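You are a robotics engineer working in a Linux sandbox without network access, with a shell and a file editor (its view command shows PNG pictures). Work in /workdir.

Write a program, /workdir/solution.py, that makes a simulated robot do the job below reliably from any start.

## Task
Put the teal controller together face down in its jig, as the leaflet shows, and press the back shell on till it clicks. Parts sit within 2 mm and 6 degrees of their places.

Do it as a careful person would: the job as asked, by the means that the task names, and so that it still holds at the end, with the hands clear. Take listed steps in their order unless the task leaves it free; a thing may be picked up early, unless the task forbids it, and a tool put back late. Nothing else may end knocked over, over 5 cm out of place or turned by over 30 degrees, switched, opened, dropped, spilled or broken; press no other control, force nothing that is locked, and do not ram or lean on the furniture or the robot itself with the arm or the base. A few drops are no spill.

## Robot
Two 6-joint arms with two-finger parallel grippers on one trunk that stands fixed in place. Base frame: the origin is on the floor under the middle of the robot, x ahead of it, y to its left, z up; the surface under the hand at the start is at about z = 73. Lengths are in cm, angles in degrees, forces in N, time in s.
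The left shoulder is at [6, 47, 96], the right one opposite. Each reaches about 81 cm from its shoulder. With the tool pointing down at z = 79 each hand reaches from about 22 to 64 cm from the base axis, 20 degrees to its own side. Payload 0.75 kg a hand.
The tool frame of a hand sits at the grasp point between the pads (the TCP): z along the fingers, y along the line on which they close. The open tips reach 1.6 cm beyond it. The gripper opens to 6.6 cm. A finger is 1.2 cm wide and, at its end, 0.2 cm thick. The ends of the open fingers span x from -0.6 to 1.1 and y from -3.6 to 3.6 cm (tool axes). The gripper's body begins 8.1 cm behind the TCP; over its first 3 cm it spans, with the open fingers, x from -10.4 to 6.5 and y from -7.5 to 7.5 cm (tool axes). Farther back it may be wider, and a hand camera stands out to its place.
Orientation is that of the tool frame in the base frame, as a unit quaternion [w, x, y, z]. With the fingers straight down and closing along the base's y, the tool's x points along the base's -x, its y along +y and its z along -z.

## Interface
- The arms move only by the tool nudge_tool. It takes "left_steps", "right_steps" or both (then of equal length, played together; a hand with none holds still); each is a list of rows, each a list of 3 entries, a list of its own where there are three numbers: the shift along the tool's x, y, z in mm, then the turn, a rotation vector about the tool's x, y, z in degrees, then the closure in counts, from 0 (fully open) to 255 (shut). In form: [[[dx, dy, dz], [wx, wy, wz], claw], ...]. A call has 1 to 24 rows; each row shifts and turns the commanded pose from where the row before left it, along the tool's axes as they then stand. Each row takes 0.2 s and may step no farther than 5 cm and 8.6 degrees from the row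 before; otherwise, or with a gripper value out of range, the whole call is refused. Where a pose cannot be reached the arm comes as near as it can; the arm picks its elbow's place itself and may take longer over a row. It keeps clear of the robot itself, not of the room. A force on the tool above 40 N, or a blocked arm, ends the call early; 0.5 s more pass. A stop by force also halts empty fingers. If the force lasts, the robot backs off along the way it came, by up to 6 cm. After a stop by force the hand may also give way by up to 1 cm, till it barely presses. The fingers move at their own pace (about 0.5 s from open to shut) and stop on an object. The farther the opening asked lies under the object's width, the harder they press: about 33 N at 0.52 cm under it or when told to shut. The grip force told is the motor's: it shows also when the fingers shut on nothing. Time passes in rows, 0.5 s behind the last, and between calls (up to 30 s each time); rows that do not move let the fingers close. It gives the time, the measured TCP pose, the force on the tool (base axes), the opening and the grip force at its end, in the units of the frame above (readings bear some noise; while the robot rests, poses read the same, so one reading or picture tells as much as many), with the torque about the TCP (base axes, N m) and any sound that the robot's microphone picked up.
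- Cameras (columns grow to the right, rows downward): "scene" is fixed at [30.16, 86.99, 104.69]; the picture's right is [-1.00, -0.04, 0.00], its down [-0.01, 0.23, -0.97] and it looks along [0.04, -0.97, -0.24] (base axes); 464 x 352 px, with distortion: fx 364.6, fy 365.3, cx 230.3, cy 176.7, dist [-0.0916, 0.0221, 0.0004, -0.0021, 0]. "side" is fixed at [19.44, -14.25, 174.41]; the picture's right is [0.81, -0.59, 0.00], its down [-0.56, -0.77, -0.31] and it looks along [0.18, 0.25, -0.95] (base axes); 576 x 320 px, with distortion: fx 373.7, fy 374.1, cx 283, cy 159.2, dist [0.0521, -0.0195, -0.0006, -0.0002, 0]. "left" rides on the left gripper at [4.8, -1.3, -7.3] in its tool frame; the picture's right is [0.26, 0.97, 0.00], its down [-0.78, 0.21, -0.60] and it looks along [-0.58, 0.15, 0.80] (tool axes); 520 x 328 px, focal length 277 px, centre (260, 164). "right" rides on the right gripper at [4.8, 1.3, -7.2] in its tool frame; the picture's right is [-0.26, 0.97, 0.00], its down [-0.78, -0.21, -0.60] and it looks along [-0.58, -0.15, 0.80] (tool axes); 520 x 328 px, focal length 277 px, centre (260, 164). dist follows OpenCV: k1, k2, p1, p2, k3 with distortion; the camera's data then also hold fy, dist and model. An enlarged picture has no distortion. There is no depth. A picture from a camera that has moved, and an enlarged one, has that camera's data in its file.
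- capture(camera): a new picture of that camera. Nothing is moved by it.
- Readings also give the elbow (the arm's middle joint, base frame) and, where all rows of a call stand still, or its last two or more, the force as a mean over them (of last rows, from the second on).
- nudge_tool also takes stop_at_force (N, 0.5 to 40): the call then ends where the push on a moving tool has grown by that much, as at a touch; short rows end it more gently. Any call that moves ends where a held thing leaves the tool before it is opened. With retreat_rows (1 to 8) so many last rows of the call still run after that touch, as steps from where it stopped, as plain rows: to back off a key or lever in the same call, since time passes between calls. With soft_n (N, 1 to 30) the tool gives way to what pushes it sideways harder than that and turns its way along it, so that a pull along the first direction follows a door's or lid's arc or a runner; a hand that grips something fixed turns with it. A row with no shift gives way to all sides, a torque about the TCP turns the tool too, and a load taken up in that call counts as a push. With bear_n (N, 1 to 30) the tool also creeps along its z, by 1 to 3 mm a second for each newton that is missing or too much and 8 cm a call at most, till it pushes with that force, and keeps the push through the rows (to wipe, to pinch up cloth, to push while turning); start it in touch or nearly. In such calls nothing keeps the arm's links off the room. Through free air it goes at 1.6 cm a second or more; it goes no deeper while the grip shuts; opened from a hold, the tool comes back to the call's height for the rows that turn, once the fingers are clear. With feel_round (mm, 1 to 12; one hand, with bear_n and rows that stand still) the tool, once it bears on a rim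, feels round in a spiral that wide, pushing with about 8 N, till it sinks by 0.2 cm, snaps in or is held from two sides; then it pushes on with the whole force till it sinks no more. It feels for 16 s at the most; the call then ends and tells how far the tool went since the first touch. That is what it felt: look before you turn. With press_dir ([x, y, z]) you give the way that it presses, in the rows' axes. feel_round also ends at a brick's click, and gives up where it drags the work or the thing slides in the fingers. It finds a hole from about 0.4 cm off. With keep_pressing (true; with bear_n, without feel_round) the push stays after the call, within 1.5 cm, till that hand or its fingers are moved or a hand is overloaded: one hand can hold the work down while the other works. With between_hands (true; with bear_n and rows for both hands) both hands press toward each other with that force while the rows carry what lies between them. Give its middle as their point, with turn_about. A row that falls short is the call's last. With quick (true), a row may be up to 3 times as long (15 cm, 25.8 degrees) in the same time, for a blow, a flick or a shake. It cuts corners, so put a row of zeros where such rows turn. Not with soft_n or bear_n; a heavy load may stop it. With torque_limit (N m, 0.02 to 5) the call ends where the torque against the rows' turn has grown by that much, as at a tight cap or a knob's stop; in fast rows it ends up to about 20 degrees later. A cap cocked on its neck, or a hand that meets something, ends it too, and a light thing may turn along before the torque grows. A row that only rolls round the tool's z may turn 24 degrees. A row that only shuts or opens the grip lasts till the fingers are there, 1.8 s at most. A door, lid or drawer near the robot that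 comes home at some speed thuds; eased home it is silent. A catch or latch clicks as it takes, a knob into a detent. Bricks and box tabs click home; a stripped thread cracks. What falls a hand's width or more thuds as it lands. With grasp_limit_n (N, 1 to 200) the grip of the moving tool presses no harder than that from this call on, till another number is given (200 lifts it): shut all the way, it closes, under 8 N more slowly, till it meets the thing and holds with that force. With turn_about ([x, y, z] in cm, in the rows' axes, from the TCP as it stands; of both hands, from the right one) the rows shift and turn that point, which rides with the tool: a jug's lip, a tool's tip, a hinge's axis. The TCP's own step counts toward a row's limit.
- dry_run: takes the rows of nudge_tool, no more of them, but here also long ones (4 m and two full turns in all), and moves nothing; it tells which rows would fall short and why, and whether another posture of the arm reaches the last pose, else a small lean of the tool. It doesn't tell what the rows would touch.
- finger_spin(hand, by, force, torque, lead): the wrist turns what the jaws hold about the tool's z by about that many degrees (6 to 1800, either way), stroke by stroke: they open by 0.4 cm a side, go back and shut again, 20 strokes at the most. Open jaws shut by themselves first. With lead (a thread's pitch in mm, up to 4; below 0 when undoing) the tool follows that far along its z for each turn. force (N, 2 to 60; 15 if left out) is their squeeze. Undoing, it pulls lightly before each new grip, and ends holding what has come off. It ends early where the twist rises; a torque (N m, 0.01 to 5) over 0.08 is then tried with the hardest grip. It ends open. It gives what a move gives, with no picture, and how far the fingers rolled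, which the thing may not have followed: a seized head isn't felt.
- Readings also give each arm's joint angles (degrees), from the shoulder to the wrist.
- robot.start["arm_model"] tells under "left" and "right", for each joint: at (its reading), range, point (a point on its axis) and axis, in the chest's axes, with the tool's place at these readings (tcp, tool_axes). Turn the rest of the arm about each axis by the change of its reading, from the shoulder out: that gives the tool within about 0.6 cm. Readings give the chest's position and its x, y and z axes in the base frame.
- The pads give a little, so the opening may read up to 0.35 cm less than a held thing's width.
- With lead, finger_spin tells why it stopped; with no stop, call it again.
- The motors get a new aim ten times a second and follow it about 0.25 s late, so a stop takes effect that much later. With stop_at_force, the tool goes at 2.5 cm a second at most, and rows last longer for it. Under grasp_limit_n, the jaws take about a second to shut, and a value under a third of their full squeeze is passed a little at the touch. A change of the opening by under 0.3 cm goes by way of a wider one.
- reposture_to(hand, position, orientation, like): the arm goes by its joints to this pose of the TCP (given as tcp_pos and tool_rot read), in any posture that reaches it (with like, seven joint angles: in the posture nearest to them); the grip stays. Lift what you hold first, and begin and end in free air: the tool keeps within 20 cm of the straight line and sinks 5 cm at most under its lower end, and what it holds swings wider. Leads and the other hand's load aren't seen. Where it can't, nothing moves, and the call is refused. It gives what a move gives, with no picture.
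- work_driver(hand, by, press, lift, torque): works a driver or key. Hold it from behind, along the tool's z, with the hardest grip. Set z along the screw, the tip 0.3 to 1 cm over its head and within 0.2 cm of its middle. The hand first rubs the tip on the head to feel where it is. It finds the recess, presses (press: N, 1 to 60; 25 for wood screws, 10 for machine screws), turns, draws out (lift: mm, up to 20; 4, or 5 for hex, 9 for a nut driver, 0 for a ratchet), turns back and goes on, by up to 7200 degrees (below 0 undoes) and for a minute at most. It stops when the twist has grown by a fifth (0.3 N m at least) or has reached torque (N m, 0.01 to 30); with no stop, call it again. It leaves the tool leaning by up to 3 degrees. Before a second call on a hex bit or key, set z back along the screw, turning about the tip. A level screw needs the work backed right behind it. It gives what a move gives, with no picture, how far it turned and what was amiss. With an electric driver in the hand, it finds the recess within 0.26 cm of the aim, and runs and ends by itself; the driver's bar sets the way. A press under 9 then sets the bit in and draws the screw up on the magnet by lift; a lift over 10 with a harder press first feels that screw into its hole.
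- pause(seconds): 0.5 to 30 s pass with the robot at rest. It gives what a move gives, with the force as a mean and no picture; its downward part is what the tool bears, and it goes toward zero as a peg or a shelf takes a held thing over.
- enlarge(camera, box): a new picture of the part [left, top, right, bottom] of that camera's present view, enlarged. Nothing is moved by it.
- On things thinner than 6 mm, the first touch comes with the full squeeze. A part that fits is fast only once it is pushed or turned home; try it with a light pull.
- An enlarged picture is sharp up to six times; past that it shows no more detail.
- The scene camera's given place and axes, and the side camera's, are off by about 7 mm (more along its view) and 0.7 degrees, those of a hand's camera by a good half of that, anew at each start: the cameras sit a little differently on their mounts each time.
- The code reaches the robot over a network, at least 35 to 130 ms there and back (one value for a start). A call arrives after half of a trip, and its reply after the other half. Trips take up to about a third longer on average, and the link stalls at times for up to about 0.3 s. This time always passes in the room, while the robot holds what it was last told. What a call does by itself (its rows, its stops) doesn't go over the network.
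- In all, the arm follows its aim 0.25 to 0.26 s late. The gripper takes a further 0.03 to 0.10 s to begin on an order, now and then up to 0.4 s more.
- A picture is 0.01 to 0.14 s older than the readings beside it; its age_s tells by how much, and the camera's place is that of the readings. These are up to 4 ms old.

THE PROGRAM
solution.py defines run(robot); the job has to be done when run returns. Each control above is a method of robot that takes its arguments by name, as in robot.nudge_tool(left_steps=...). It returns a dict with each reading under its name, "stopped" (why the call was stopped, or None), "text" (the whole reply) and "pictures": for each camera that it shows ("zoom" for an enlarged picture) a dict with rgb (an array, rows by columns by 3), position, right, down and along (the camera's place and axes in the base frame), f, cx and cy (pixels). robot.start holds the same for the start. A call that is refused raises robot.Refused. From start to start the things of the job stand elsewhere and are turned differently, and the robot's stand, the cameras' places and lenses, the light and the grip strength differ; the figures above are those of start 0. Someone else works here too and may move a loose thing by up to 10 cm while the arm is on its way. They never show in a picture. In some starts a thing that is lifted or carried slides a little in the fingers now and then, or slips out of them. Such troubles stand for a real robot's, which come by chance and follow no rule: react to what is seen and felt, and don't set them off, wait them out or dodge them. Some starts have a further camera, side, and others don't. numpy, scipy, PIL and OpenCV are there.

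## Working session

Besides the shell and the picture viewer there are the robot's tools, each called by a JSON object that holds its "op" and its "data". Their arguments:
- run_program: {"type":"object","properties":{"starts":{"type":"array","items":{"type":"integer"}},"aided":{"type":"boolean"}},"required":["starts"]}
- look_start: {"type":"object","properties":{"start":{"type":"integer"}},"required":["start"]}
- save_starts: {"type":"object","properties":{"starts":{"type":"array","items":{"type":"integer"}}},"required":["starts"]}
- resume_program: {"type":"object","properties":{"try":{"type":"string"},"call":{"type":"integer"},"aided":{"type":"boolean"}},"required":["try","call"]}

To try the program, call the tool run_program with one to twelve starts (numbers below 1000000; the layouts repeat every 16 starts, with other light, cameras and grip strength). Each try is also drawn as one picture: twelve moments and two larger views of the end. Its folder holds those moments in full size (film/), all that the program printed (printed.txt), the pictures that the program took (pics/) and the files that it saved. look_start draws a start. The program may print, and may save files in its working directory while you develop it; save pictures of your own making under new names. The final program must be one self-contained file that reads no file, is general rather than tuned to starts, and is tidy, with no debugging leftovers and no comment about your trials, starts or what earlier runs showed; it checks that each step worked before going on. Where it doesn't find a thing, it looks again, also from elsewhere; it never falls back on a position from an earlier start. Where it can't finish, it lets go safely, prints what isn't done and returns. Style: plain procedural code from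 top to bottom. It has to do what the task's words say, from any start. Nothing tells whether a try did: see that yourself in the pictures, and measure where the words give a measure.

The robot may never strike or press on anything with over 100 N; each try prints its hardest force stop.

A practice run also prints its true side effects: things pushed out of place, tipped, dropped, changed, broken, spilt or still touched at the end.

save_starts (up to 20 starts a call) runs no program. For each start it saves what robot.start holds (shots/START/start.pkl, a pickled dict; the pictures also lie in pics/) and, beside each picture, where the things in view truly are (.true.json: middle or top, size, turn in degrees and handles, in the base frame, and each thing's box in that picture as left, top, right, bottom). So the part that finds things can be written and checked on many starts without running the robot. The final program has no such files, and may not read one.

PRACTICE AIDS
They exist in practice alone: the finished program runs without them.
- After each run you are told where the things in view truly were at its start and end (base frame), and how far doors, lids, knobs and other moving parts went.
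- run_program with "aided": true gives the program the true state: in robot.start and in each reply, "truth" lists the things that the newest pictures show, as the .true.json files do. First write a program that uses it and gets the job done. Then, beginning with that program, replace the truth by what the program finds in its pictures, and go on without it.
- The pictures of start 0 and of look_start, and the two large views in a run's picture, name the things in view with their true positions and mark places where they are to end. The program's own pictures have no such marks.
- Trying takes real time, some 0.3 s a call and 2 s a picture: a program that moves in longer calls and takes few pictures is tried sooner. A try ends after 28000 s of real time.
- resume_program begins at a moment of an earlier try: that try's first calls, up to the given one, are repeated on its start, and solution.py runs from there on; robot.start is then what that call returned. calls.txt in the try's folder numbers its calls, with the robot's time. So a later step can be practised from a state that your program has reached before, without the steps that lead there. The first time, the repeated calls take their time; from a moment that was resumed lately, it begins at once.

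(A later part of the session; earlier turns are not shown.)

```bash
cd /workdir; d=$(ls -d runs/047* | head -1); cut -c1-330 $d/log.txt | grep -v "   #\|DEVIATE"
```

```text
 586.0 c360 settled 2 [-0.12  0.93 -0.32 -0.11 -0.09 -0.05]
 586.0 c361 see#1 seat change [ 0.01 -0.    0.04  0.06 -0.21 -0.02] seen 0.81 share 0.31
 594.6 c371 settled 10 [-1.58  0.13  0.92  0.18 -0.59  0.2 ]
 594.6 c371 before [-0.05  0.02  0.19]
 596.0 c372 after [-0.13  0.01 -0.15] [-3.5 -4.2  5.4]
 596.8 c373 further [-0.03  0.04 -0.36] [-4.3 -6.   5.4]
 597.6 c374 further [-0.03  0.05 -0.38] [-5.  -4.6  5.9]
 599.4 c376 see#2 seat change [ 0.02  0.03  0.01  0.01 -0.11  0.06] seen 0.83 share 0.30
 604.4 c382 settled 6 [-1.16 -0.33  0.44  0.46 -0.36  0.2 ]
 604.4 c382 before [-0.01  0.02  0.25]
 605.8 c383 after [-0.07 -0.07 -0.13] [-3.7 -3.   5.3]
 606.6 c384 further [ 0.05  0.04 -0.39] [-6.4 -6.9  6.4]
 607.4 c385 further [ 0.09  0.09 -0.4 ] [-3.3 -3.   5. ]
 607.4 c386 see#3 seat change [-0.05 -0.01 -0.    0.07 -0.35 -0.06] seen 0.83 share 0.32
 607.4 c386 seen at [ 0.07  0.02 -0.39]
 610.0 c389 down [ 0.11  0.04 -0.38] [-8.7 -7.9  6.8]
 610.0 c389 feel True
 610.0 c389 fingers  
 [[-2.02 -0.24  0.73]
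 [-2.27  0.55  1.26]
 [-2.1   0.6   1.27]
 [-1.85 -0.19  0.74]
 [-3.18 -0.59  0.71]
 [-3.43  0.21  1.23]
 [-3.6   0.16  1.23]
 [-3.35 -0.64  0.7 ]]
 610.0 c390 before #4 pinch [-2.69 -0.16  2.24] open 1.24 None [-8.7 -7.9  6.8] {'front': ([52.0, -9.1, 75.6], -90.0, 0), 'purple': ([52.0, -6.3, 75.7], 138.0, 2), 'jig': ([51.9, -9.2, 74.5], -90.0, 0)}
 612.1 c392 opened #5 pinch [-2.57 -0.08  2.3 ] open 1.66 None [1.4 2.8 0.1] {'front': ([52.0, -9.1, 75.7], -91.0, 0), 'purple': ([52.0, -6.4, 75.0], 133.0, 0), 'jig': ([51.9, -9.2, 74.5], -90.0, 0)}
 613.4 c394 lifted #6 pinch [-2.47 -0.12  2.36] open 1.68 None [ 3.5  3.9 -4.8] {'front': ([51.9, -9.2, 75.7], -90.0, 0), 'purple': ([51.9, -6.4, 75.0], 133.0, 0), 'jig': ([51.9, -9.2, 74.5], -90.0, 0)}
 614.5 c396 lifted #7 pinch [-2.45 -0.21  2.6 ] open 1.68 None [ 2.   1.3 -3.9] {'front': ([51.8, -9.2, 75.8], -90.0, 4), 'purple': ([51.9, -6.4, 75.2], 133.0, 4), 'jig': ([51.9, -9.2, 74.5], -90.0, 0)}
 615.7 c398 lifted #8 pinch [-2.46 -0.22  2.85] open 1.68 None [ 0.4  1.4 -4.7] {'front': ([51.8, -9.2, 76.1], -90.0, 4), 'purple': ([51.9, -6.5, 75.5], 133.0, 4), 'jig': ([51.9, -9.2, 74.5], -90.0, 0)}
 616.8 c400 lifted #9 pinch [-2.53 -0.12  3.48] open 1.68 None [ 4.   3.9 -5.6] {'front': ([51.9, -9.1, 76.7], -90.0, 4), 'purple': ([52.0, -6.4, 76.1], 133.0, 4), 'jig': ([51.9, -9.2, 74.5], -90.0, 0)}
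 617.9 c402 lifted #10 pinch [-2.49 -0.13  3.87] open 1.68 None [ 3.   3.6 -5. ] {'front': ([51.9, -9.2, 77.1], -90.0, 4), 'purple': ([52.0, -6.4, 76.5], 133.0, 4), 'jig': ([51.9, -9.2, 74.5], -90.0, 0)}
 619.0 c404 lifted #11 pinch [-2.47 -0.11  4.35] open 1.68 None [ 4.1  3.5 -4.7] {'front': ([51.9, -9.2, 77.6], -90.0, 4), 'purple': ([52.0, -6.4, 77.0], 133.0, 4), 'jig': ([51.9, -9.2, 74.5], -90.0, 0)}
 619.0 c404 END
```

```bash
cd /workdir && ls && wc -l src/*.py && cat src/a_motion.py
```

```text
__pycache__
an1.py
an2.py
an3.py
brief.sh
build.py
built_v1.py
cal1.py
cal2.py
cal2x.py
chk.sh
dev.py
ed.py
exp.py
exp_hook.py
harness.py
head.txt
hk.py
last.sh
lay.py
lib.py
m1.py
m2.py
m3.py
m4.py
m5.py
m6.py
m7.py
mfit.py
mont.py
n1.py
n2.py
n3.py
n4.py
n5.py
n6.py
n7.py
n8.py
pics
plot.py
rel.py
res.sh
runs
shots
show.sh
solution.py
src
src_bak1
src_bak2
src_bak3
src_bak4
src_bak5
start0
stub.py
sumry.py
t1.py
t10.py
t11.py
t2.py
t20.py
t21.py
t22.py
t23.py
t3.py
t30.py
t31.py
t32.py
t33.py
t34.py
t35.py
t4.py
t5.py
t6.py
t7.py
t8.py
t9.py
t_j.py
tools.py
v
   311 src/a_motion.py
   205 src/b_models.py
   340 src/c_vision.py
   375 src/d_plan.py
   294 src/e_find.py
   399 src/f_handle.py
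   163 src/g_run.py
  2087 total
import itertools
import re
from contextlib import suppress

import cv2
import numpy as np

inv, norm = np.linalg.inv, np.linalg.norm
HANDS = ("left", "right")
RAD = np.pi / 180


# ---------------------------------------------------------------- geometry

def turn(v):
    """Rotation matrix of a rotation vector in degrees."""
    return cv2.Rodrigues(np.array(v, float) * RAD)[0]


def turn_of(R):
    """Rotation vector, in degrees, of a rotation matrix."""
    s = np.array([R[2, 1] - R[1, 2], R[0, 2] - R[2, 0], R[1, 0] - R[0, 1]]) / 2
    c = (np.trace(R) - 1) / 2
    if c < -0.99:
        return cv2.Rodrigues(np.ascontiguousarray(R))[0].ravel() / RAD
    return s * np.arctan2(norm(s), c) / (norm(s) + 1e-15) / RAD


def pose(p=(0, 0, 0), v=(0, 0, 0)):
    T = np.eye(4)
    T[:3, :3], T[:3, 3] = turn(v), p
    return T


def flat(x, y, z, yaw=0):
    return pose((x, y, z), (0, 0, yaw))


def twist(T):
    return np.r_[T[:3, 3], turn_of(T[:3, :3])]


def apply(T, P):
    return np.asarray(P, float) @ T[:3, :3].T + T[:3, 3]


def raised(T, dz):
    return pose((0, 0, dz)) @ T


def yaw_of(T):
    return np.arctan2(T[1, 0], T[0, 0]) / RAD


def tilt_of(T):
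    return np.arccos(np.clip(T[2, 2], -1, 1)) / RAD


def wrap(a, period=360):
    return (a + period / 2) % period - period / 2


def skew(v):
    return np.array([[0, -v[2], v[1]], [v[2], 0, -v[0]], [-v[1], v[0], 0]])


def adjoint(T):
    """Carries a small motion (cm, degrees) from the frame T to its parent frame."""
    R = T[:3, :3]
    return np.block([[R, skew(T[:3, 3]) @ R * RAD], [np.zeros((3, 3)), R]])


# ---------------------------------------------------------------- the arms

SHOULDER = {"left": np.array([6, 47, 96.]), "right": np.array([6, -47, 96.])}
SIGN = {"left": np.array([-1, 1, 1, -1, 1, -1.]), "right": np.ones(6)}
LOW = np.array([-120, -80, 27, -120, 12, -170.])
HIGH = np.array([120, 67, 172, 120, 122, 170.])
UPPER_ARM, FOREARM, HAND = np.array([5.955, 0, 30]), 30.0, 19.975
TOOL_AXES = np.array([[0, 0, 1.], [0, 1, 0], [-1, 0, 0]])
FULL_OPEN = 6.6
SAG = np.array([0, -.55, .2, 0, -.2, 0])           # how far each joint's command must lead to bear the arm's weight
DRAG = np.array([.09, .82, .22, .1, .1, .06])      # how far a sliding joint trails its command
STIFFNESS = np.array([200, 200, 200, 26, 26, 26])   # N m per radian

ARM = {}        # each arm's calibration, readings, last command and load
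PLACE = {}      # pose of each loose thing, as last seen
STATUS = {}     # of each part: "loose", "lost", "laid" (let go at its seat) or "fitted"
CLICKS = []     # times at which a catch was heard to take, since one last popped open


class Mishap(Exception):
    """A move didn't go as planned: it was out of reach, the hand was stopped, or its load slipped out."""


def chain(hand, q):
    """Tool pose at joint angles q, with each joint's axis and a point on it."""
    a = SIGN[hand] * q
    R0 = turn([0, 0, a[0]])
    R1 = R0 @ turn([0, a[1], 0])
    R2 = R1 @ turn([0, a[2] - 90, 0])
    R3 = R2 @ turn([a[3], 0, 0])
    R4 = R3 @ turn([0, a[4], 0])
    R5 = R4 @ turn([a[5], 0, 0])
    elbow = SHOULDER[hand] + R1 @ UPPER_ARM
    wrist = elbow + R2[:, 0] * FOREARM
    T = np.eye(4)
    T[:3, :3], T[:3, 3] = R5 @ TOOL_AXES, wrist + R5[:, 0] * HAND
    axes = np.array([R0[:, 2], R1[:, 1], R2[:, 1], R3[:, 0], R4[:, 1], R5[:, 0]]) * SIGN[hand][:, None]
    return T, axes, np.array([SHOULDER[hand]] * 2 + [elbow] + [wrist] * 3)


def jacobian(hand, q, point):
    """Motion (cm, degrees) of a point of the hand per degree of each joint."""
    _, axes, on = chain(hand, q)
    return np.vstack([np.cross(axes, point - on).T * RAD, axes.T])


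def base_error(hand, cal):
    return pose(SHOULDER[hand] + cal[6:9], cal[9:12]) @ pose(-SHOULDER[hand])


def tool_at(hand, q=None):
    """Calibrated tool pose at the readings q (the present ones if left out)."""
    arm = ARM[hand]
    return base_error(hand, arm["cal"]) @ chain(hand, (arm["q"] if q is None else q) + arm["cal"][:6])[0]


def joints_for(hand, T):
    """Readings at which the tool has the pose(s) T; NaN where they are out of reach."""
    cal = ARM[hand]["cal"]
    T = inv(base_error(hand, cal)) @ T
    w = T[..., :3, 3] - HAND * T[..., :3, 2] - SHOULDER[hand]
    d, upper = norm(w, axis=-1), norm(UPPER_ARM)
    swing, rise = np.arctan2(w[..., 1], w[..., 0]), np.arcsin(w[..., 2] / d)
    with np.errstate(invalid="ignore"):
        up = np.arccos((upper ** 2 + d ** 2 - FOREARM ** 2) / (2 * upper * d))
        dip = np.arccos((FOREARM ** 2 + d ** 2 - upper ** 2) / (2 * FOREARM * d)) - rise
    q2 = np.pi / 2 - rise - up - np.arctan2(UPPER_ARM[0], UPPER_ARM[2])
    cs, ss, cd, sd = np.cos(swing), np.sin(swing), np.cos(dip), np.sin(dip)
    fore = np.stack([np.stack(r, -1) for r in ((cd * cs, cd * ss, -sd), (-ss, cs, 0 * cs), (sd * cs, sd * ss, cd))], -2)
    M = fore @ T[..., :3, :3] @ TOOL_AXES.T
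    q = np.stack([swing, q2, np.pi / 2 - q2 + dip, np.arctan2(M[..., 1, 0], -M[..., 2, 0]),
                  np.arccos(np.clip(M[..., 0, 0], -1, 1)), np.arctan2(M[..., 0, 1], M[..., 0, 2])], -1)
    return SIGN[hand] * q / RAD - cal[:6]


def read_pose(reply, hand):
    w, *v = reply[hand + "_tool_rot"]
    return pose(reply[hand + "_tcp_pos"], np.array(v) / norm(v) * 2 * np.arctan2(norm(v), w) / RAD)


def take_readings(reply):
    """Blends the rounded joint, elbow and tool readings into finer joint angles."""
    for hand in HANDS:
        q = np.delete(np.array(reply[hand + "_joint angles"], float), 2)
        T, _, on = chain(hand, q)
        read = read_pose(reply, hand)
        J, elbow = jacobian(hand, q, T[:3, 3]), jacobian(hand, q, on[2])[:3] * [1, 1, 0, 0, 0, 0]
        A = np.vstack([np.eye(6) / .03, J[:3] / .008, J[3:] / .04, elbow / .03])
        b = np.r_[np.zeros(6), (read[:3, 3] - T[:3, 3]) / .008, turn_of(read[:3, :3] @ T[:3, :3].T) / .04,
                  (reply[hand + "_elbow"] - on[2]) / .03]
        ARM[hand].update(q=q + np.linalg.lstsq(A, b, rcond=None)[0], opening=reply[hand + "_opening"],
                         force=np.array(reply[hand + "_ft_force"]), fresh=True)


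def set_up_arms(robot):
    for hand in HANDS:
        ARM[hand] = dict(cal=np.zeros(18), claw=0, sent=read_pose(robot.start, hand), sag=SAG, shifts=[],
                         focal=robot.start["pictures"][hand]["f"], balance=np.ones(3, np.float32), load=None, troubled=False)
    take_readings(robot.start)
    for arm in ARM.values():
        arm["aim"] = arm["q"].copy()


def claw_for(opening):
    return int(np.clip(round(255 * (1 - opening / FULL_OPEN)), 0, 255))


def send(robot, hand, aims, pace=3.0, claw=None, give=4, **options):
    """Commands a path of joint aims at pace (cm a row); the joints may miss them by give (degrees)."""
    arm = ARM[hand]
    if np.isnan(aims).any():
        raise Mishap
    arm["claw"] = arm["claw"] if claw is None else claw
    aims = spaced(hand, np.clip(aims, LOW - 4, HIGH + 4), pace)
    for first in range(0, len(aims), 24):
        rows = []
        for aim in aims[first:first + 24]:
            T = chain(hand, aim)[0]
            step = twist(inv(arm["sent"]) @ T)
            rows.append([(step[:3] * 10).tolist(), step[3:].tolist(), int(arm["claw"])])
            arm["sent"], arm["aim"] = T, aim
        reply = robot.nudge_tool(**{hand + "_steps": rows}, **options)
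        take_readings(reply)
        for sound in re.findall("snap|click|pop", reply["text"].partition("heard:")[2]):
            CLICKS[:] = [] if sound == "pop" else CLICKS + [reply["time_s"]]
        astray = "out of reach" in reply["text"] or abs(arm["aim"] - arm["q"] - arm["sag"]).max() > give
        if reply["stopped"] or astray:
            arm["aim"] = arm["q"] + arm["sag"] * (not reply["stopped"])
            arm["sent"] = chain(hand, arm["aim"])[0]
        slipped = arm["load"] and (arm["opening"] < arm["width"] - .7 or "left the tool" in reply["text"])
        if slipped:
            log("SLIPPED", arm["load"], arm["opening"], tool_at(hand)[:3, 3])
            note_release(hand, "lost")
            arm["claw"] = claw_for(arm["opening"] + 1.2)      # it may still hang between the fingers
        if reply["stopped"] or astray or slipped:
            arm["troubled"] = True
            raise Mishap


def note_release(hand, status):
    """Notes where the hand's load has left it."""
    arm = ARM[hand]
    PLACE[arm["load"]], STATUS[arm["load"]], arm["load"] = tool_at(hand) @ arm["held"], status, None


def spaced(hand, aims, pace):
    """Fills a path of joint aims up so that no row is longer than pace (cm)."""
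    out, last = [], ARM[hand]["aim"]
    for aim in aims:
        span = aim - last
        step = abs(jacobian(hand, last + span / 2, chain(hand, last + span / 2)[0][:3, 3]) @ span)
        count = int(max(norm(step[:3]) / pace, norm(step[3:]) / 7, abs(span).max() / 7)) + 1
        out += [last + span * k / count for k in range(1, count + 1)]
        last = aim
    return out


def learn_sag(hand, way, gain):
    """Corrects how far the joints sag. way: how each last slid, 0 for those that stayed within their friction."""
    arm = ARM[hand]
    lag = arm["aim"] - arm["q"] - arm["sag"]
    arm["sag"] = arm["sag"] + gain * np.clip(lag - np.where(way, way * DRAG, np.clip(lag, -DRAG, DRAG)), -.8, .8)


def resync(hand):
    """In free air, more lag than a joint can have shows that its command isn't where it was thought to be."""
    arm = ARM[hand]
    aim = arm["q"] + np.clip(arm["aim"] - arm["q"], SAG - DRAG - 1, SAG + DRAG + 1)
    log("RESYNC", aim - arm["aim"]) if abs(aim - arm["aim"]).max() > .3 else None
    arm.update(aim=aim, sent=chain(hand, aim)[0], sag=np.clip(arm["sag"], SAG - 1, SAG + 1))


def slide(robot, hand, change, pace=3.0, free=True):
    """Moves the joints by change; those with no change are left stuck in their friction.

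    free: the hand touches nothing, so the move tells how far the joints sag.
    """
    arm = ARM[hand]
    before = arm["q"].copy()
    taut = before + arm["sag"] + np.sign(change) * DRAG
    send(robot, hand, [taut, taut + change] if abs(change).max() > 1.2 else [taut + change], pace)
    if free:
        learn_sag(hand, np.sign(arm["q"] - before) * (abs(arm["q"] - before) > .1), .35)


def ease(robot, hand):
    """Stops pushing, without moving."""
    send(robot, hand, [ARM[hand]["q"] + ARM[hand]["sag"]])


def hand_jacobian(hand, point):
    """Motion of a point given in the tool's frame, per degree of each joint."""
    q = ARM[hand]["q"] + ARM[hand]["cal"][:6]
    return jacobian(hand, q, apply(chain(hand, q)[0], point))


def bearing(hand, point, force):
    """How far the joints' aims must lead for a point of the tool to push with this force (N, base axes)."""
    lead = hand_jacobian(hand, point)[:3].T @ force / (100 * RAD ** 2 * STIFFNESS)
    return lead + np.tanh(lead / .1) * DRAG


def settle(robot, hand, target, within, point, along=None):
    """Brings a point of the tool to where it lies in the pose target. The joints land with some scatter,
    so it tries again and again, and takes a little less care each time.

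    within: the tolerances along the fingers' width, along their closing line and in height (cm), and in turn (degrees).
    along: sideways errors are reckoned from the line through the target in this direction.
    """
    W = np.eye(6)
    W[:2, :2] = turn([0, 0, 90 - np.arctan2(target[1, 1], target[0, 1]) / RAD])[:2, :2]
    if along is not None:
        W[:2, 2] = -W[:2, :2] @ along[:2] / along[2]
    W /= np.array(within)[[0, 1, 2, 3, 3, 3], None]
    creeping, sag = along is None, ARM[hand]["sag"]
    for attempt in range(20):
        T = tool_at(hand)
        miss = W @ np.r_[apply(target, point) - apply(T, point), turn_of(target[:3, :3] @ T[:3, :3].T)]
        if max(norm(miss[:2]), abs(miss[2]), norm(miss[3:])) < 1 + (attempt / 12) ** 2 and not creeping:
            log("settled", attempt, miss)
            trace(attempt > 10)
            return True
        J, options = W @ hand_jacobian(hand, point), []
        for used in itertools.product((1,), (0, 1), (0, 1), (1,), (1,), (1,)):
            A = J * used
            change = np.linalg.solve(A.T @ A + np.eye(6) * .02, A.T @ miss)
            options.append((((miss - A @ change) ** 2).sum() + .4 * used[1] + .1 * used[2] + .02 * change @ change, change))
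        change = min(options, key=lambda option: option[0])[1]
        creeping = along is None and change[1] != 0
        trace(None, "miss", miss, "q", ARM[hand]["q"], "change", change, "sag", ARM[hand]["sag"])
        slide(robot, hand, change)
        if abs(ARM[hand]["sag"] - sag).max() > 1.5:     # no joint sags that much more: the hand has met something
            log("BLOCKED", ARM[hand]["sag"] - sag, miss)
            trace(True)
            ARM[hand].update(sag=sag, troubled=True)
            raise Mishap
    log("unsettled")
    trace(True)
    return False
```

```bash
cd /workdir && cat src/f_handle.py
```

```text
# ---------------------------------------------------------------- handling

def widest_opening(name, tool, width):
    heights = obstacles(name)[1]
    for extra in (1.6, 1.1):
        opening = min(width + extra, FULL_OPEN)
        if finger_clearance(tool, [opening], heights) > 0:
            return opening
    return min(width + .7, FULL_OPEN)


def approach(robot, hand, name, grip, start):
    """Brings the open fingers round the thing. Returns False where it turns out to lie otherwise than planned."""
    spin = pose(v=turn_of(PLACE[name][:3, :3].T @ start[:3, :3]))

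    def tool():
        T = PLACE[name] @ spin
        is_round = name in RINGS or name == "key"
        return T @ flat(0, 0, 0, twist(inv(T) @ start)[5] * is_round) @ grip["pose"]

    make_room(robot, hand)
    planned = tool()
    travel(robot, hand, raised(planned, HOVER), claw_for(widest_opening(name, planned, grip["width"])))
    if not examine(robot, hand, name, PLACE[name]):
        STATUS[name] = "lost"
        return False
    change = twist(inv(planned) @ tool())
    if norm(change[:3]) > 2 or norm(change[3:]) > 12 or np.isinf(strain(hand, tool())):
        log("lies otherwise", change)
        return False
    tips = apply(tool(), finger_points(grip["width"]))[:, 2].min()
    top = apply(PLACE[name], MODEL[name]["skin"])[:, 2].max()
    settle(robot, hand, raised(tool(), np.clip(top - tips, 0, 1.3) + .3), (.3, .15, .3, 2.5), PINCH)
    if not examine(robot, hand, name, PLACE[name], .6):
        lift(robot, hand, HOVER)
        return False
    settled = settle(robot, hand, tool(), (.12, .05 if name in RINGS else .1, .07, 2), PINCH)
    if name in ("sheet", "board") and clearance(tool(), finger_points(grip["width"]), ROOM["ground"]) < .1:
        sink(robot, hand, .4)
    return settled


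def check_load(robot, hand):
    """Looks how the hand's load sits in the fingers, and notes that. Returns whether it showed there."""
    arm = ARM[hand]
    name, tool = arm["load"], tool_at(hand)
    pinched = apply(inv(arm["gripped"]), PINCH)

    def look(angles, slack, reach):
        poses = [tool @ pose(PINCH, (0, angle, 0)) @ pose(-np.array(PINCH)) @ arm["held"] for angle in angles]
        found = glance(robot, hand, name, [(turned(name, T, 4), slack, .04 * (len(poses) > 1)) for T in poses], reach, .6)
        if found:       # it can't move along the closing line, and any other long way needs a clear sighting
            spot = apply(inv(tool) @ found["pose"], pinched)
            if abs(spot[1]) < .35 and (found["quality"] > .72 or norm(spot - apply(arm["held"], pinched)) < .35):
                return found
        return None

    tilt = .4 if name in RINGS or name == "motor" else 2
    found = look([0], [.2, .2, .2, tilt, tilt, 6], .3)
    if not found or found["quality"] < .8 and not is_small(name):
        found = max(found, look([0, -13, 13, -26, 26, -40, 40], [.5, .5, .5, 6, 6, 10], 1.2), key=lambda f: f["quality"] if f else 0)
    if found:
        held = inv(tool_at(hand, found["view"]["q"])) @ found["pose"]
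        if is_small(name):      # a picture tells the distance of a small thing less well than the grip did
            ray = (PINCH - mount(hand)[:3, 3]) / norm(PINCH - mount(hand)[:3, 3])
            held = pose(-ray * np.clip(.7 * ray @ (apply(held, pinched) - PINCH), -.2, .2)) @ held
        if name == "key" and arm["held"] is not arm["gripped"]:     # only the first look has bare mat behind its cross
            held = held @ flat(0, 0, 0, -yaw_of(inv(arm["held"]) @ held))
        log("held change", twist(inv(arm["held"]) @ held), "opening", arm["opening"])
        arm["held"] = held
    return bool(found)


def let_go(robot, hand, status="loose", rise=HOVER):
    """Opens the fingers a little and draws them off upward."""
    arm = ARM[hand]
    narrow = status == "laid" and arm["load"] in ("sheet", "board")     # wider fingers would wedge in the shell
    note_release(hand, status)
    set_fingers(robot, hand, arm["opening"] + .34 if narrow else arm["width"] + .6)
    lift(robot, hand, rise)


def pick(robot, hand, name, grip, start):
    """Takes the thing up, and puts it back if it slides to the fingertips. Returns whether the hand holds it."""
    arm, before = ARM[hand], PLACE[name]
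    askew = name == "back" and distance_to_seat(name) < 1.5
    if not approach(robot, hand, name, grip, start):
        return False
    if askew:       # the shell hides the jig, which was last seen together with it
        relative = twist(inv(before) @ PLACE["jig"])
        PLACE["jig"] = flat(*PLACE[name][:3, 3], yaw_of(PLACE[name])) @ flat(*relative[:3], yaw_of(inv(before) @ PLACE["jig"]))
    set_fingers(robot, hand, 0, grasp_limit_n=grip["squeeze"])
    held = nearest_twin(name, inv(tool_at(hand)) @ PLACE[name], inv(grip["pose"]))
    held[1, 3] = inv(grip["pose"])[1, 3]
    log("shut", arm["opening"], STATE["last"][hand + "_finger_force"], "grip error", twist(grip["pose"] @ held))
    arm.update(load=name, held=held, gripped=held, width=grip["width"])
    if name in ("sheet", "board") and abs(PLACE[name][2, 3] - MAT_TOP - .9) < .35 and distance_to_seat(name) > 8:
        np.maximum.at(ROOM["ground"], cells_of(apply(PLACE[name], MODEL[name]["skin"] * [1, .6, 0])), MAT_TOP + .9)
    if abs(arm["opening"] - grip["width"] + .1) < .45:
        lift(robot, hand, 1.5)
        if check_load(robot, hand) and apply(arm["held"] @ inv(held), PINCH)[2] < PINCH[2] + .4:
            return True
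        lift(robot, hand, PLACE[name][2, 3] - (tool_at(hand) @ arm["held"])[2, 3])
    let_go(robot, hand)
    return False


def put_down(robot, hand):
    """Sets the held thing down where it can be taken up again in a better grip, or else where it was taken from."""
    arm, name = ARM[hand], ARM[hand]["load"]
    lift(robot, hand, 1)
    grip = dict(pose=inv(arm["held"]) @ pose((0, 0, -1)), width=arm["width"], cost=0)
    stop = plan_stop(name, tool_at(hand) @ arm["held"], obstacles(), [grip], hand)[4]
    log("STOP", stop if stop is None else stop[:3, 3])
    stop = on_ground(name, PLACE[name]) if stop is None else stop
    stop = twins(name, stop)[grip_costs(hand, name, stop, [grip], obstacles()).argmin()]
    travel(robot, hand, raised(stop, 2.5) @ inv(arm["held"]))
    check_load(robot, hand)
    settle(robot, hand, raised(stop, .5) @ inv(arm["held"]), (.4, .4, .2, 3), arm["held"][:3, 3])
    sink(robot, hand, .9)
    ease(robot, hand)
    log("put down at", (tool_at(hand) @ arm["held"])[:3, 3])
    let_go(robot, hand)


def shove(robot, name, dearest):
    """Pushes a thing that is hard to take to where it isn't. Returns False where all ways to cost more than dearest."""
    cost, hand, first, last, end = plan_shove(name)
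    log("SHOVE", name, cost, hand, dearest)
    if cost >= dearest:
        return False
    before = PLACE[name]
    make_room(robot, hand)
    travel(robot, hand, raised(first, HOVER), claw=250)
    examine(robot, hand, name, before)
    shift = pose(centre(name, PLACE[name]) - centre(name, before))
    settle(robot, hand, shift @ raised(first, .5), (.3, .3, .2, 3), TIP)
    settle(robot, hand, shift @ first, (.3, .3, .1, 3), TIP)
    follow(robot, hand, line(hand, tool_at(hand), shift @ last), .6)
    PLACE[name], STATUS[name] = shift @ end, "lost"
    follow(robot, hand, line(hand, tool_at(hand), pose((first - last)[:3, 3] / 5 + [0, 0, HOVER]) @ tool_at(hand)), 1)
    return True


def slide_jig(robot, goal):
    """Slides the jig to a pose nearby, by one of its posts. Returns whether it set about it."""
    shell = (7.05, 2.95, max(MODEL["jig"]["size"][2], 2.5))
    choices = [g for g in GRIPS["jig"] if not (abs(apply(g["pose"], finger_points(2))) < shell).all(1).any()]
    cost, hand, grip, start = best_move("jig", on_ground("jig", PLACE["jig"]), goal, obstacles("jig"), choices)
    if np.isinf(cost):
        return False
    grip["cost"] += 1
    ROOM["slides"] += 1
    if approach(robot, hand, "jig", grip, start):
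        set_fingers(robot, hand, 0, grasp_limit_n=grip["squeeze"])
        move = flat(*goal[:2, 3], 0, yaw_of(goal)) @ inv(flat(*PLACE["jig"][:2, 3], 0, yaw_of(PLACE["jig"])))
        before = tool_at(hand)
        with suppress(Mishap):
            follow(robot, hand, line(hand, before, move @ before), .5)
        PLACE["jig"] = ROOM["left at"] = tool_at(hand) @ inv(before) @ PLACE["jig"]
        set_fingers(robot, hand, grip["width"] + 1)
        lift(robot, hand, HOVER)
        look_aslant(robot, hand, centre("jig", PLACE["jig"]))
        if not examine(robot, hand, "jig", PLACE["jig"], 3):
            STATUS["jig"] = "lost"
        log("DRAGGED", twist(inv(goal) @ PLACE["jig"]))
    return True


def vantage(hand, over):
    """A tool pose near over from which the jig shows past the hand's load, and the load not against its seat."""
    view = dict(wide_view(hand), opening=ARM[hand]["opening"])
    view["free"] = unhidden(view)
    hide_load(view)
    P = apply(PLACE["jig"], MODEL["jig"]["skin"][::97])
    shifts = np.array(list(itertools.product(range(-12, 13, 2), range(-12, 13, 2), (0, 2, 5))))
    shifts = shifts[norm(shifts[:, :2], axis=1) > 2.5]
    tools = np.array([pose(shift) @ over for shift in shifts])
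    share = np.array([in_sight(view, apply(inv(T @ mount(hand)), P), ()).mean() for T in tools])
    cost = strain(hand, tools) / 2 + norm(shifts, axis=1) / 2 + 40 * np.maximum(.55 - share, 0)
    return tools[(cost + 99 * (clearance(tools, hand_points(hand), obstacles()[2]) < 1)).argmin()]


def sight_jig_again(robot, hand, reach=2, spin=8):
    """Looks whether the jig stands about where it stood, and notes its pose."""
    guesses = turned("jig", levelled("jig", PLACE["jig"]), spin)
    found = glance(robot, hand, "jig", [(guesses, [.5, .5, .1, .2, .2, 2], 0)], reach, .5)
    if not found or found["seen"] < (.67 if reach < 5 else .75):
        return False
    log("jig change", twist(inv(PLACE["jig"]) @ found["pose"]))
    PLACE["jig"] = found["pose"]
    return True


def sight_seat(robot, hand, name):
    """Refines the pose of what the held part goes into, from just above it. Returns whether it showed."""
    view = snap(robot, hand, corners(name, goal_of(name), 2.5))
    hide_load(view)
    holder, T = SEAT[name][0], inv(camera(view)) @ PLACE["jig"]
    T, seen, share, _ = fit(view, MODEL["jig"], T, [.1, .1, .05, .2, .2, .5], .2)
    shown(view, MODEL["jig"], T, "seat change %s seen %.2f share %.2f" % (twist(inv(PLACE["jig"]) @ camera(view) @ T), seen, share))
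    if is_small(name):
        own = dict(MODEL["jig"], edges=apply(FITTED[holder], MODEL[holder]["edges"]))
        T = fit(view, own, T, [.04, .04, .03, .2, .2, .4], .05)[0]
    if seen > .62:
        PLACE["jig"] = camera(view) @ T
    return seen > .62 or share < .03


def downhill(hand):
    """The way that the load goes, per degree, when only the shoulder lowers the arm."""
    return hand_jacobian(hand, ARM[hand]["held"][:3, 3] if ARM[hand]["load"] else TIP)[:3, 1]


def sink(robot, hand, depth):
    """Lowers the load by the shoulder alone, which stops at a light touch."""
    slide(robot, hand, np.array([0, -depth / downhill(hand)[2], 0, 0, 0, 0]), .5, free=False)


def rub(robot, hand, shift, radius, depth):
    """Circles the load about a point that lies shift (x, y) away, bearing down lightly as if to sink by depth."""
    arm = ARM[hand]
    J = hand_jacobian(hand, arm["held"][:3, 3]) * [1, 0, 0, 1, 1, 1] * np.array([1, 1, .3, .05, .05, .1])[:, None]
    sideways = np.linalg.solve(J.T @ J + np.eye(6) * 1e-4, J.T)[:, :2]
    path = np.vstack([circle(*shift, radius, 8), circle(*shift, radius / 2, 4), shift]) @ sideways.T
    aims = arm["q"] + arm["sag"] + path + np.sign(np.diff(path, axis=0, prepend=0).round(3)) * DRAG
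    send(robot, hand, aims + [0, DRAG[1] - depth / downhill(hand)[2], 0, 0, 0, 0])


def feel_in(robot, hand, name, spin):
    """Lowers the held part onto its seat, again and again till it goes in. Returns whether it did."""
    arm, (_, _, entry, inside, release) = ARM[hand], SEAT[name]
    point = arm["held"][:3, 3]

    def off():
        return (tool_at(hand) @ arm["held"] - goal_of(name))[:3, 3]

    def move_to(height, centring):
        shift = np.r_[-centring * off()[:2], height - off()[2], 0, 0, 0]
        slide(robot, hand, np.linalg.solve(hand_jacobian(hand, point), shift), .5, free=False)

    for dither in ((0, 0), (0, 0), (.12, 0), (-.12, 0), (0, .07), (0, -.07)):
        if not sight_seat(robot, hand, name):
            return False
        way, aside = downhill(hand), turn([0, 0, yaw_of(tool_at(hand))])[:, :2] @ dither
        above = pose(way * .3 / way[2] + aside) @ raised(goal_of(name) @ spin, entry) @ inv(arm["held"])
        settle(robot, hand, above, (.06, .06, .12, 1.5 if is_small(name) else .6), point, way)
        log("before", off() - [0, 0, entry])
        sink(robot, hand, off()[2] - entry + .4)
        log("after", off() - [0, 0, entry], arm["force"])
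        if off()[2] > entry - .12 and name != "key":
            rub(robot, hand, -off()[:2], .1, off()[2] - entry + .45)
            log("rubbed", off() - [0, 0, entry], arm["force"])
        for _ in range(2):
            if inside - .03 < off()[2] < entry - .1:
                move_to(min(release, inside - .15), .7)
                log("further", off() - [0, 0, entry], arm["force"])
        if off()[2] < inside and sight_seat(robot, hand, name) and off()[2] < inside + .05 and norm(off()[:2]) < .35:
            log("seen at", off() - [0, 0, entry])
            for _ in range(3):
                if off()[2] > release + .12 or off()[2] < release - .08 and name in ("sheet", "board"):
                    move_to(release, 0)
            log("down", off() - [0, 0, entry], arm["force"])
            return True
        sink(robot, hand, off()[2] - entry - .35)
    return False


def hook_on(robot, hand, spin):
    """Sets the back shell down a little beyond its place with its far corner low, draws it against the tabs and levels it."""
    arm, goal, way = ARM[hand], goal_of("back") @ spin, downhill(hand)
    point, far = arm["held"][:3, 3], np.sign(goal[:3, :2].T @ (goal[:3, 3] - SHOULDER[hand]))

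    def tool(beyond, slope, yaw):
        return goal @ pose(np.r_[far * [.2, .27], .3] * beyond, (-2.5 * far[1] * slope, 1.3 * far[0] * slope, yaw)) @ inv(arm["held"])

    if not settle(robot, hand, pose(way * .35 / way[2]) @ tool(1, 1, 0), (.1, .1, .12, .7), point, way):
        return False
    log("above", twist(inv(goal) @ tool_at(hand) @ arm["held"]), far)
    sink(robot, hand, .6)
    log("sunk", twist(inv(goal) @ tool_at(hand) @ arm["held"]), arm["force"])
    CLICKS.clear()
    for slope, along, across, down in ((1, 1.5, 3, 2), (1, 3, 3, 2), (.7, 3, 3, 2), (.35, 3, 3, 2), (0, 3, 3, 2), (0, -1.5, -1.5, 3), (0, 0, 0, 8)):
        if not CLICKS:
            lead = arm["sag"] + bearing(hand, point, goal[:3, :3] @ [-far[0] * along, -far[1] * across, -down])
            send(robot, hand, np.repeat([joints_for(hand, tool(0, slope, yaw)) + lead for yaw in (1.2, -1.2, 0)], 2, 0), give=6)
            log("stroke", twist(inv(goal) @ tool_at(hand) @ arm["held"]), arm["force"])
    ease(robot, hand)
    return True


def insert(robot, hand, name):
    """Carries the held part to its seat and lets it go in there. Returns whether it did."""
    arm, (_, _, entry, _, release) = ARM[hand], SEAT[name]

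    def tool(height):
        return raised(goal_of(name) @ spin, entry + height) @ inv(arm["held"])

    for _ in range(3):
        grip = dict(pose=inv(arm["held"]), width=arm["width"])
        cost = grip_costs(hand, name, raised(goal_of(name), release), [grip], obstacles())[:, 0]
        cost = np.minimum(cost, 50 + grip_costs(hand, name, goal_of(name), [grip])[:, 0])
        spin = twins(name, np.eye(4))[cost.argmin()]
        if np.isinf(cost.min()):
            return False
        if name != "back" or distance_to_seat(name) > 1.5:
            travel(robot, hand, vantage(hand, tool(2.5)))
            if not check_load(robot, hand):
                return False
            last = PLACE["jig"]
            if not sight_jig_again(robot, hand):
                if not (sight_jig_again(robot, hand, 12, 45) or search(robot, "jig")):
                    return False
                log("REGAINED", twist(inv(last) @ PLACE["jig"]))
                make_room(robot, hand)
                if norm(twist(inv(last) @ PLACE["jig"]) * [1, 1, 0, 0, 0, .2]) > .8:
                    continue
                PLACE["jig"] = last
        travel(robot, hand, tool(2))
        checkpoint("over " + name)
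        settle(robot, hand, tool(.6), (.2, .2, .25, 2), arm["held"][:3, 3])
        if hook_on(robot, hand, spin) if name == "back" else feel_in(robot, hand, name, spin):
            let_go(robot, hand, "laid", 2.5)
            return True
        lift(robot, hand, 2)
        if is_small(name):      # it may sit askew in the fingers, which pictures hardly show
            break
    return False


def sight_in_seat(robot, hand, name):
    """Finds the jig and then the part at its seat, from where the hand is. Returns the part's sighting or None."""
    seat = inv(PLACE["jig"]) @ nearest_twin(name, goal_of(name), PLACE[name])
    view, whole = snap(robot, hand, corners("jig", PLACE["jig"], 1)), joined(MODEL["jig"], MODEL[name], seat)
    own = dict(whole, edges=whole["edges"][:-len(MODEL[name]["edges"])])
    T, seen, share = max((fit(view, own, inv(camera(view)) @ PLACE["jig"] @ pose(shift), [.4, .4, .3, 1, 1, 2], .3)[:3]
                          for shift in at(np.r_[[[0, 0]], circle(0, 0, .4, 6)], 0)), key=lambda f: f[1])
    shown(view, own, T, "under %s seen %.2f share %.2f" % (twist(inv(PLACE["jig"]) @ camera(view) @ T), seen, share))
    if seen < .6:
        return None
    PLACE["jig"] = camera(view) @ T
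    goal = PLACE["jig"] @ seat
    amiss = [raised(goal, h) for h in (.3, .7)]
    if is_small(name):
        amiss += [raised(goal, SEAT[name][2] - .3) @ pose(v=tip) for tip in at(np.r_[circle(0, 0, 24, 6), circle(0, 0, 46, 8)], 0)]
    return glance(robot, hand, name, [(turned(name, goal, 3), [.1, .1, .05, .5, .5, 4], 0)]
                  + [([T], [.2, .2, .3, 8, 8, 4], .04) for T in amiss], .4, .6)


def check_seat(robot, name):
    """Looks whether the part sits right, from a second side if in doubt; if so it becomes a part of the jig."""
    hand, eyes = min(HANDS, key=lambda hand: norm((tool_at(hand) - PLACE["jig"])[:3, 3])), []
    for _ in range(2):
        look_aslant(robot, hand, (centre(name, goal_of(name)) + centre("jig", PLACE["jig"])) / 2, eyes)
        eyes.append((tool_at(hand) @ mount(hand))[:3, 3])
        found = sight_in_seat(robot, hand, name)
        if not found:
            continue
        # Distance is the least sure part of a sighting, so the part is slid along the line of sight to its seat's height.
        PLACE[name], ray = found["pose"], centre(name, found["pose"]) - eyes[-1]
        goal = nearest_twin(name, goal_of(name), PLACE[name])
        high = (inv(goal) @ PLACE[name])[2, 3]
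        miss = twist(inv(goal) @ pose(-ray * high / ray[2]) @ PLACE[name])
        log("SEATED", name, miss, "%.2f" % high, STATE["truth"].get(name, {}).get("foot_top_z"), STATE["truth"].get(name, {}).get("tilt"))
        if found["seen"] > .72 and norm(miss[:2]) < (.22 if is_small(name) else .3) and abs(high) < .35 and norm(miss[3:5]) < 4 + 3 * (name == "back"):
            seat = inv(PLACE["jig"]) @ goal
            return fix_on_jig(name, seat @ flat(*miss[:2], 0, miss[5]) if name in ("sheet", "board") else seat)
    STATUS[name] = "loose" if found else "lost"


def fix_on_jig(name, seat):
    FITTED[name], STATUS[name], MODEL["jig"] = seat, "fitted", joined(MODEL["jig"], MODEL[name], seat)
    del PLACE[name]


def take_off_jig(name, status):
    """Makes a part count as a thing of its own again."""
    PLACE[name], STATUS[name], MODEL["jig"] = goal_of(name), status, jig_model()
    del FITTED[name]
    for other in list(FITTED)[1:]:
        MODEL["jig"] = joined(MODEL["jig"], MODEL[other], FITTED[other])


def press(robot, point, force):
    """Presses on a point from above with shut fingers."""
    tools = fingertip_poses(point)
    costs = [strain(hand, tools) + strain(hand, raised(tools, HOVER)) / 4 + 30 * (1 + tools[:, 2, 2])
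             + norm(joints_for(hand, tools) - ARM[hand]["q"], axis=1) / 100 for hand in HANDS]
    k, best = np.unravel_index(np.nan_to_num(costs, nan=np.inf).argmin(), (2, len(tools)))
    hand, tool, arm = HANDS[k], tools[best], ARM[HANDS[k]]
    make_room(robot, hand)
    travel(robot, hand, raised(tool, 2), claw=250)
    settle(robot, hand, raised(tool, .5), (.3, .3, .2, 3), TIP)
    sink(robot, hand, .9)
    for share in (.3, .7, 1, 0):
        send(robot, hand, [arm["q"] + arm["sag"] + bearing(hand, TIP, [0, 0, -force * share])], .5, give=9)
        log("PRESS", share * force, apply(tool_at(hand), TIP) - point, arm["force"])
    lift(robot, hand, HOVER)
```

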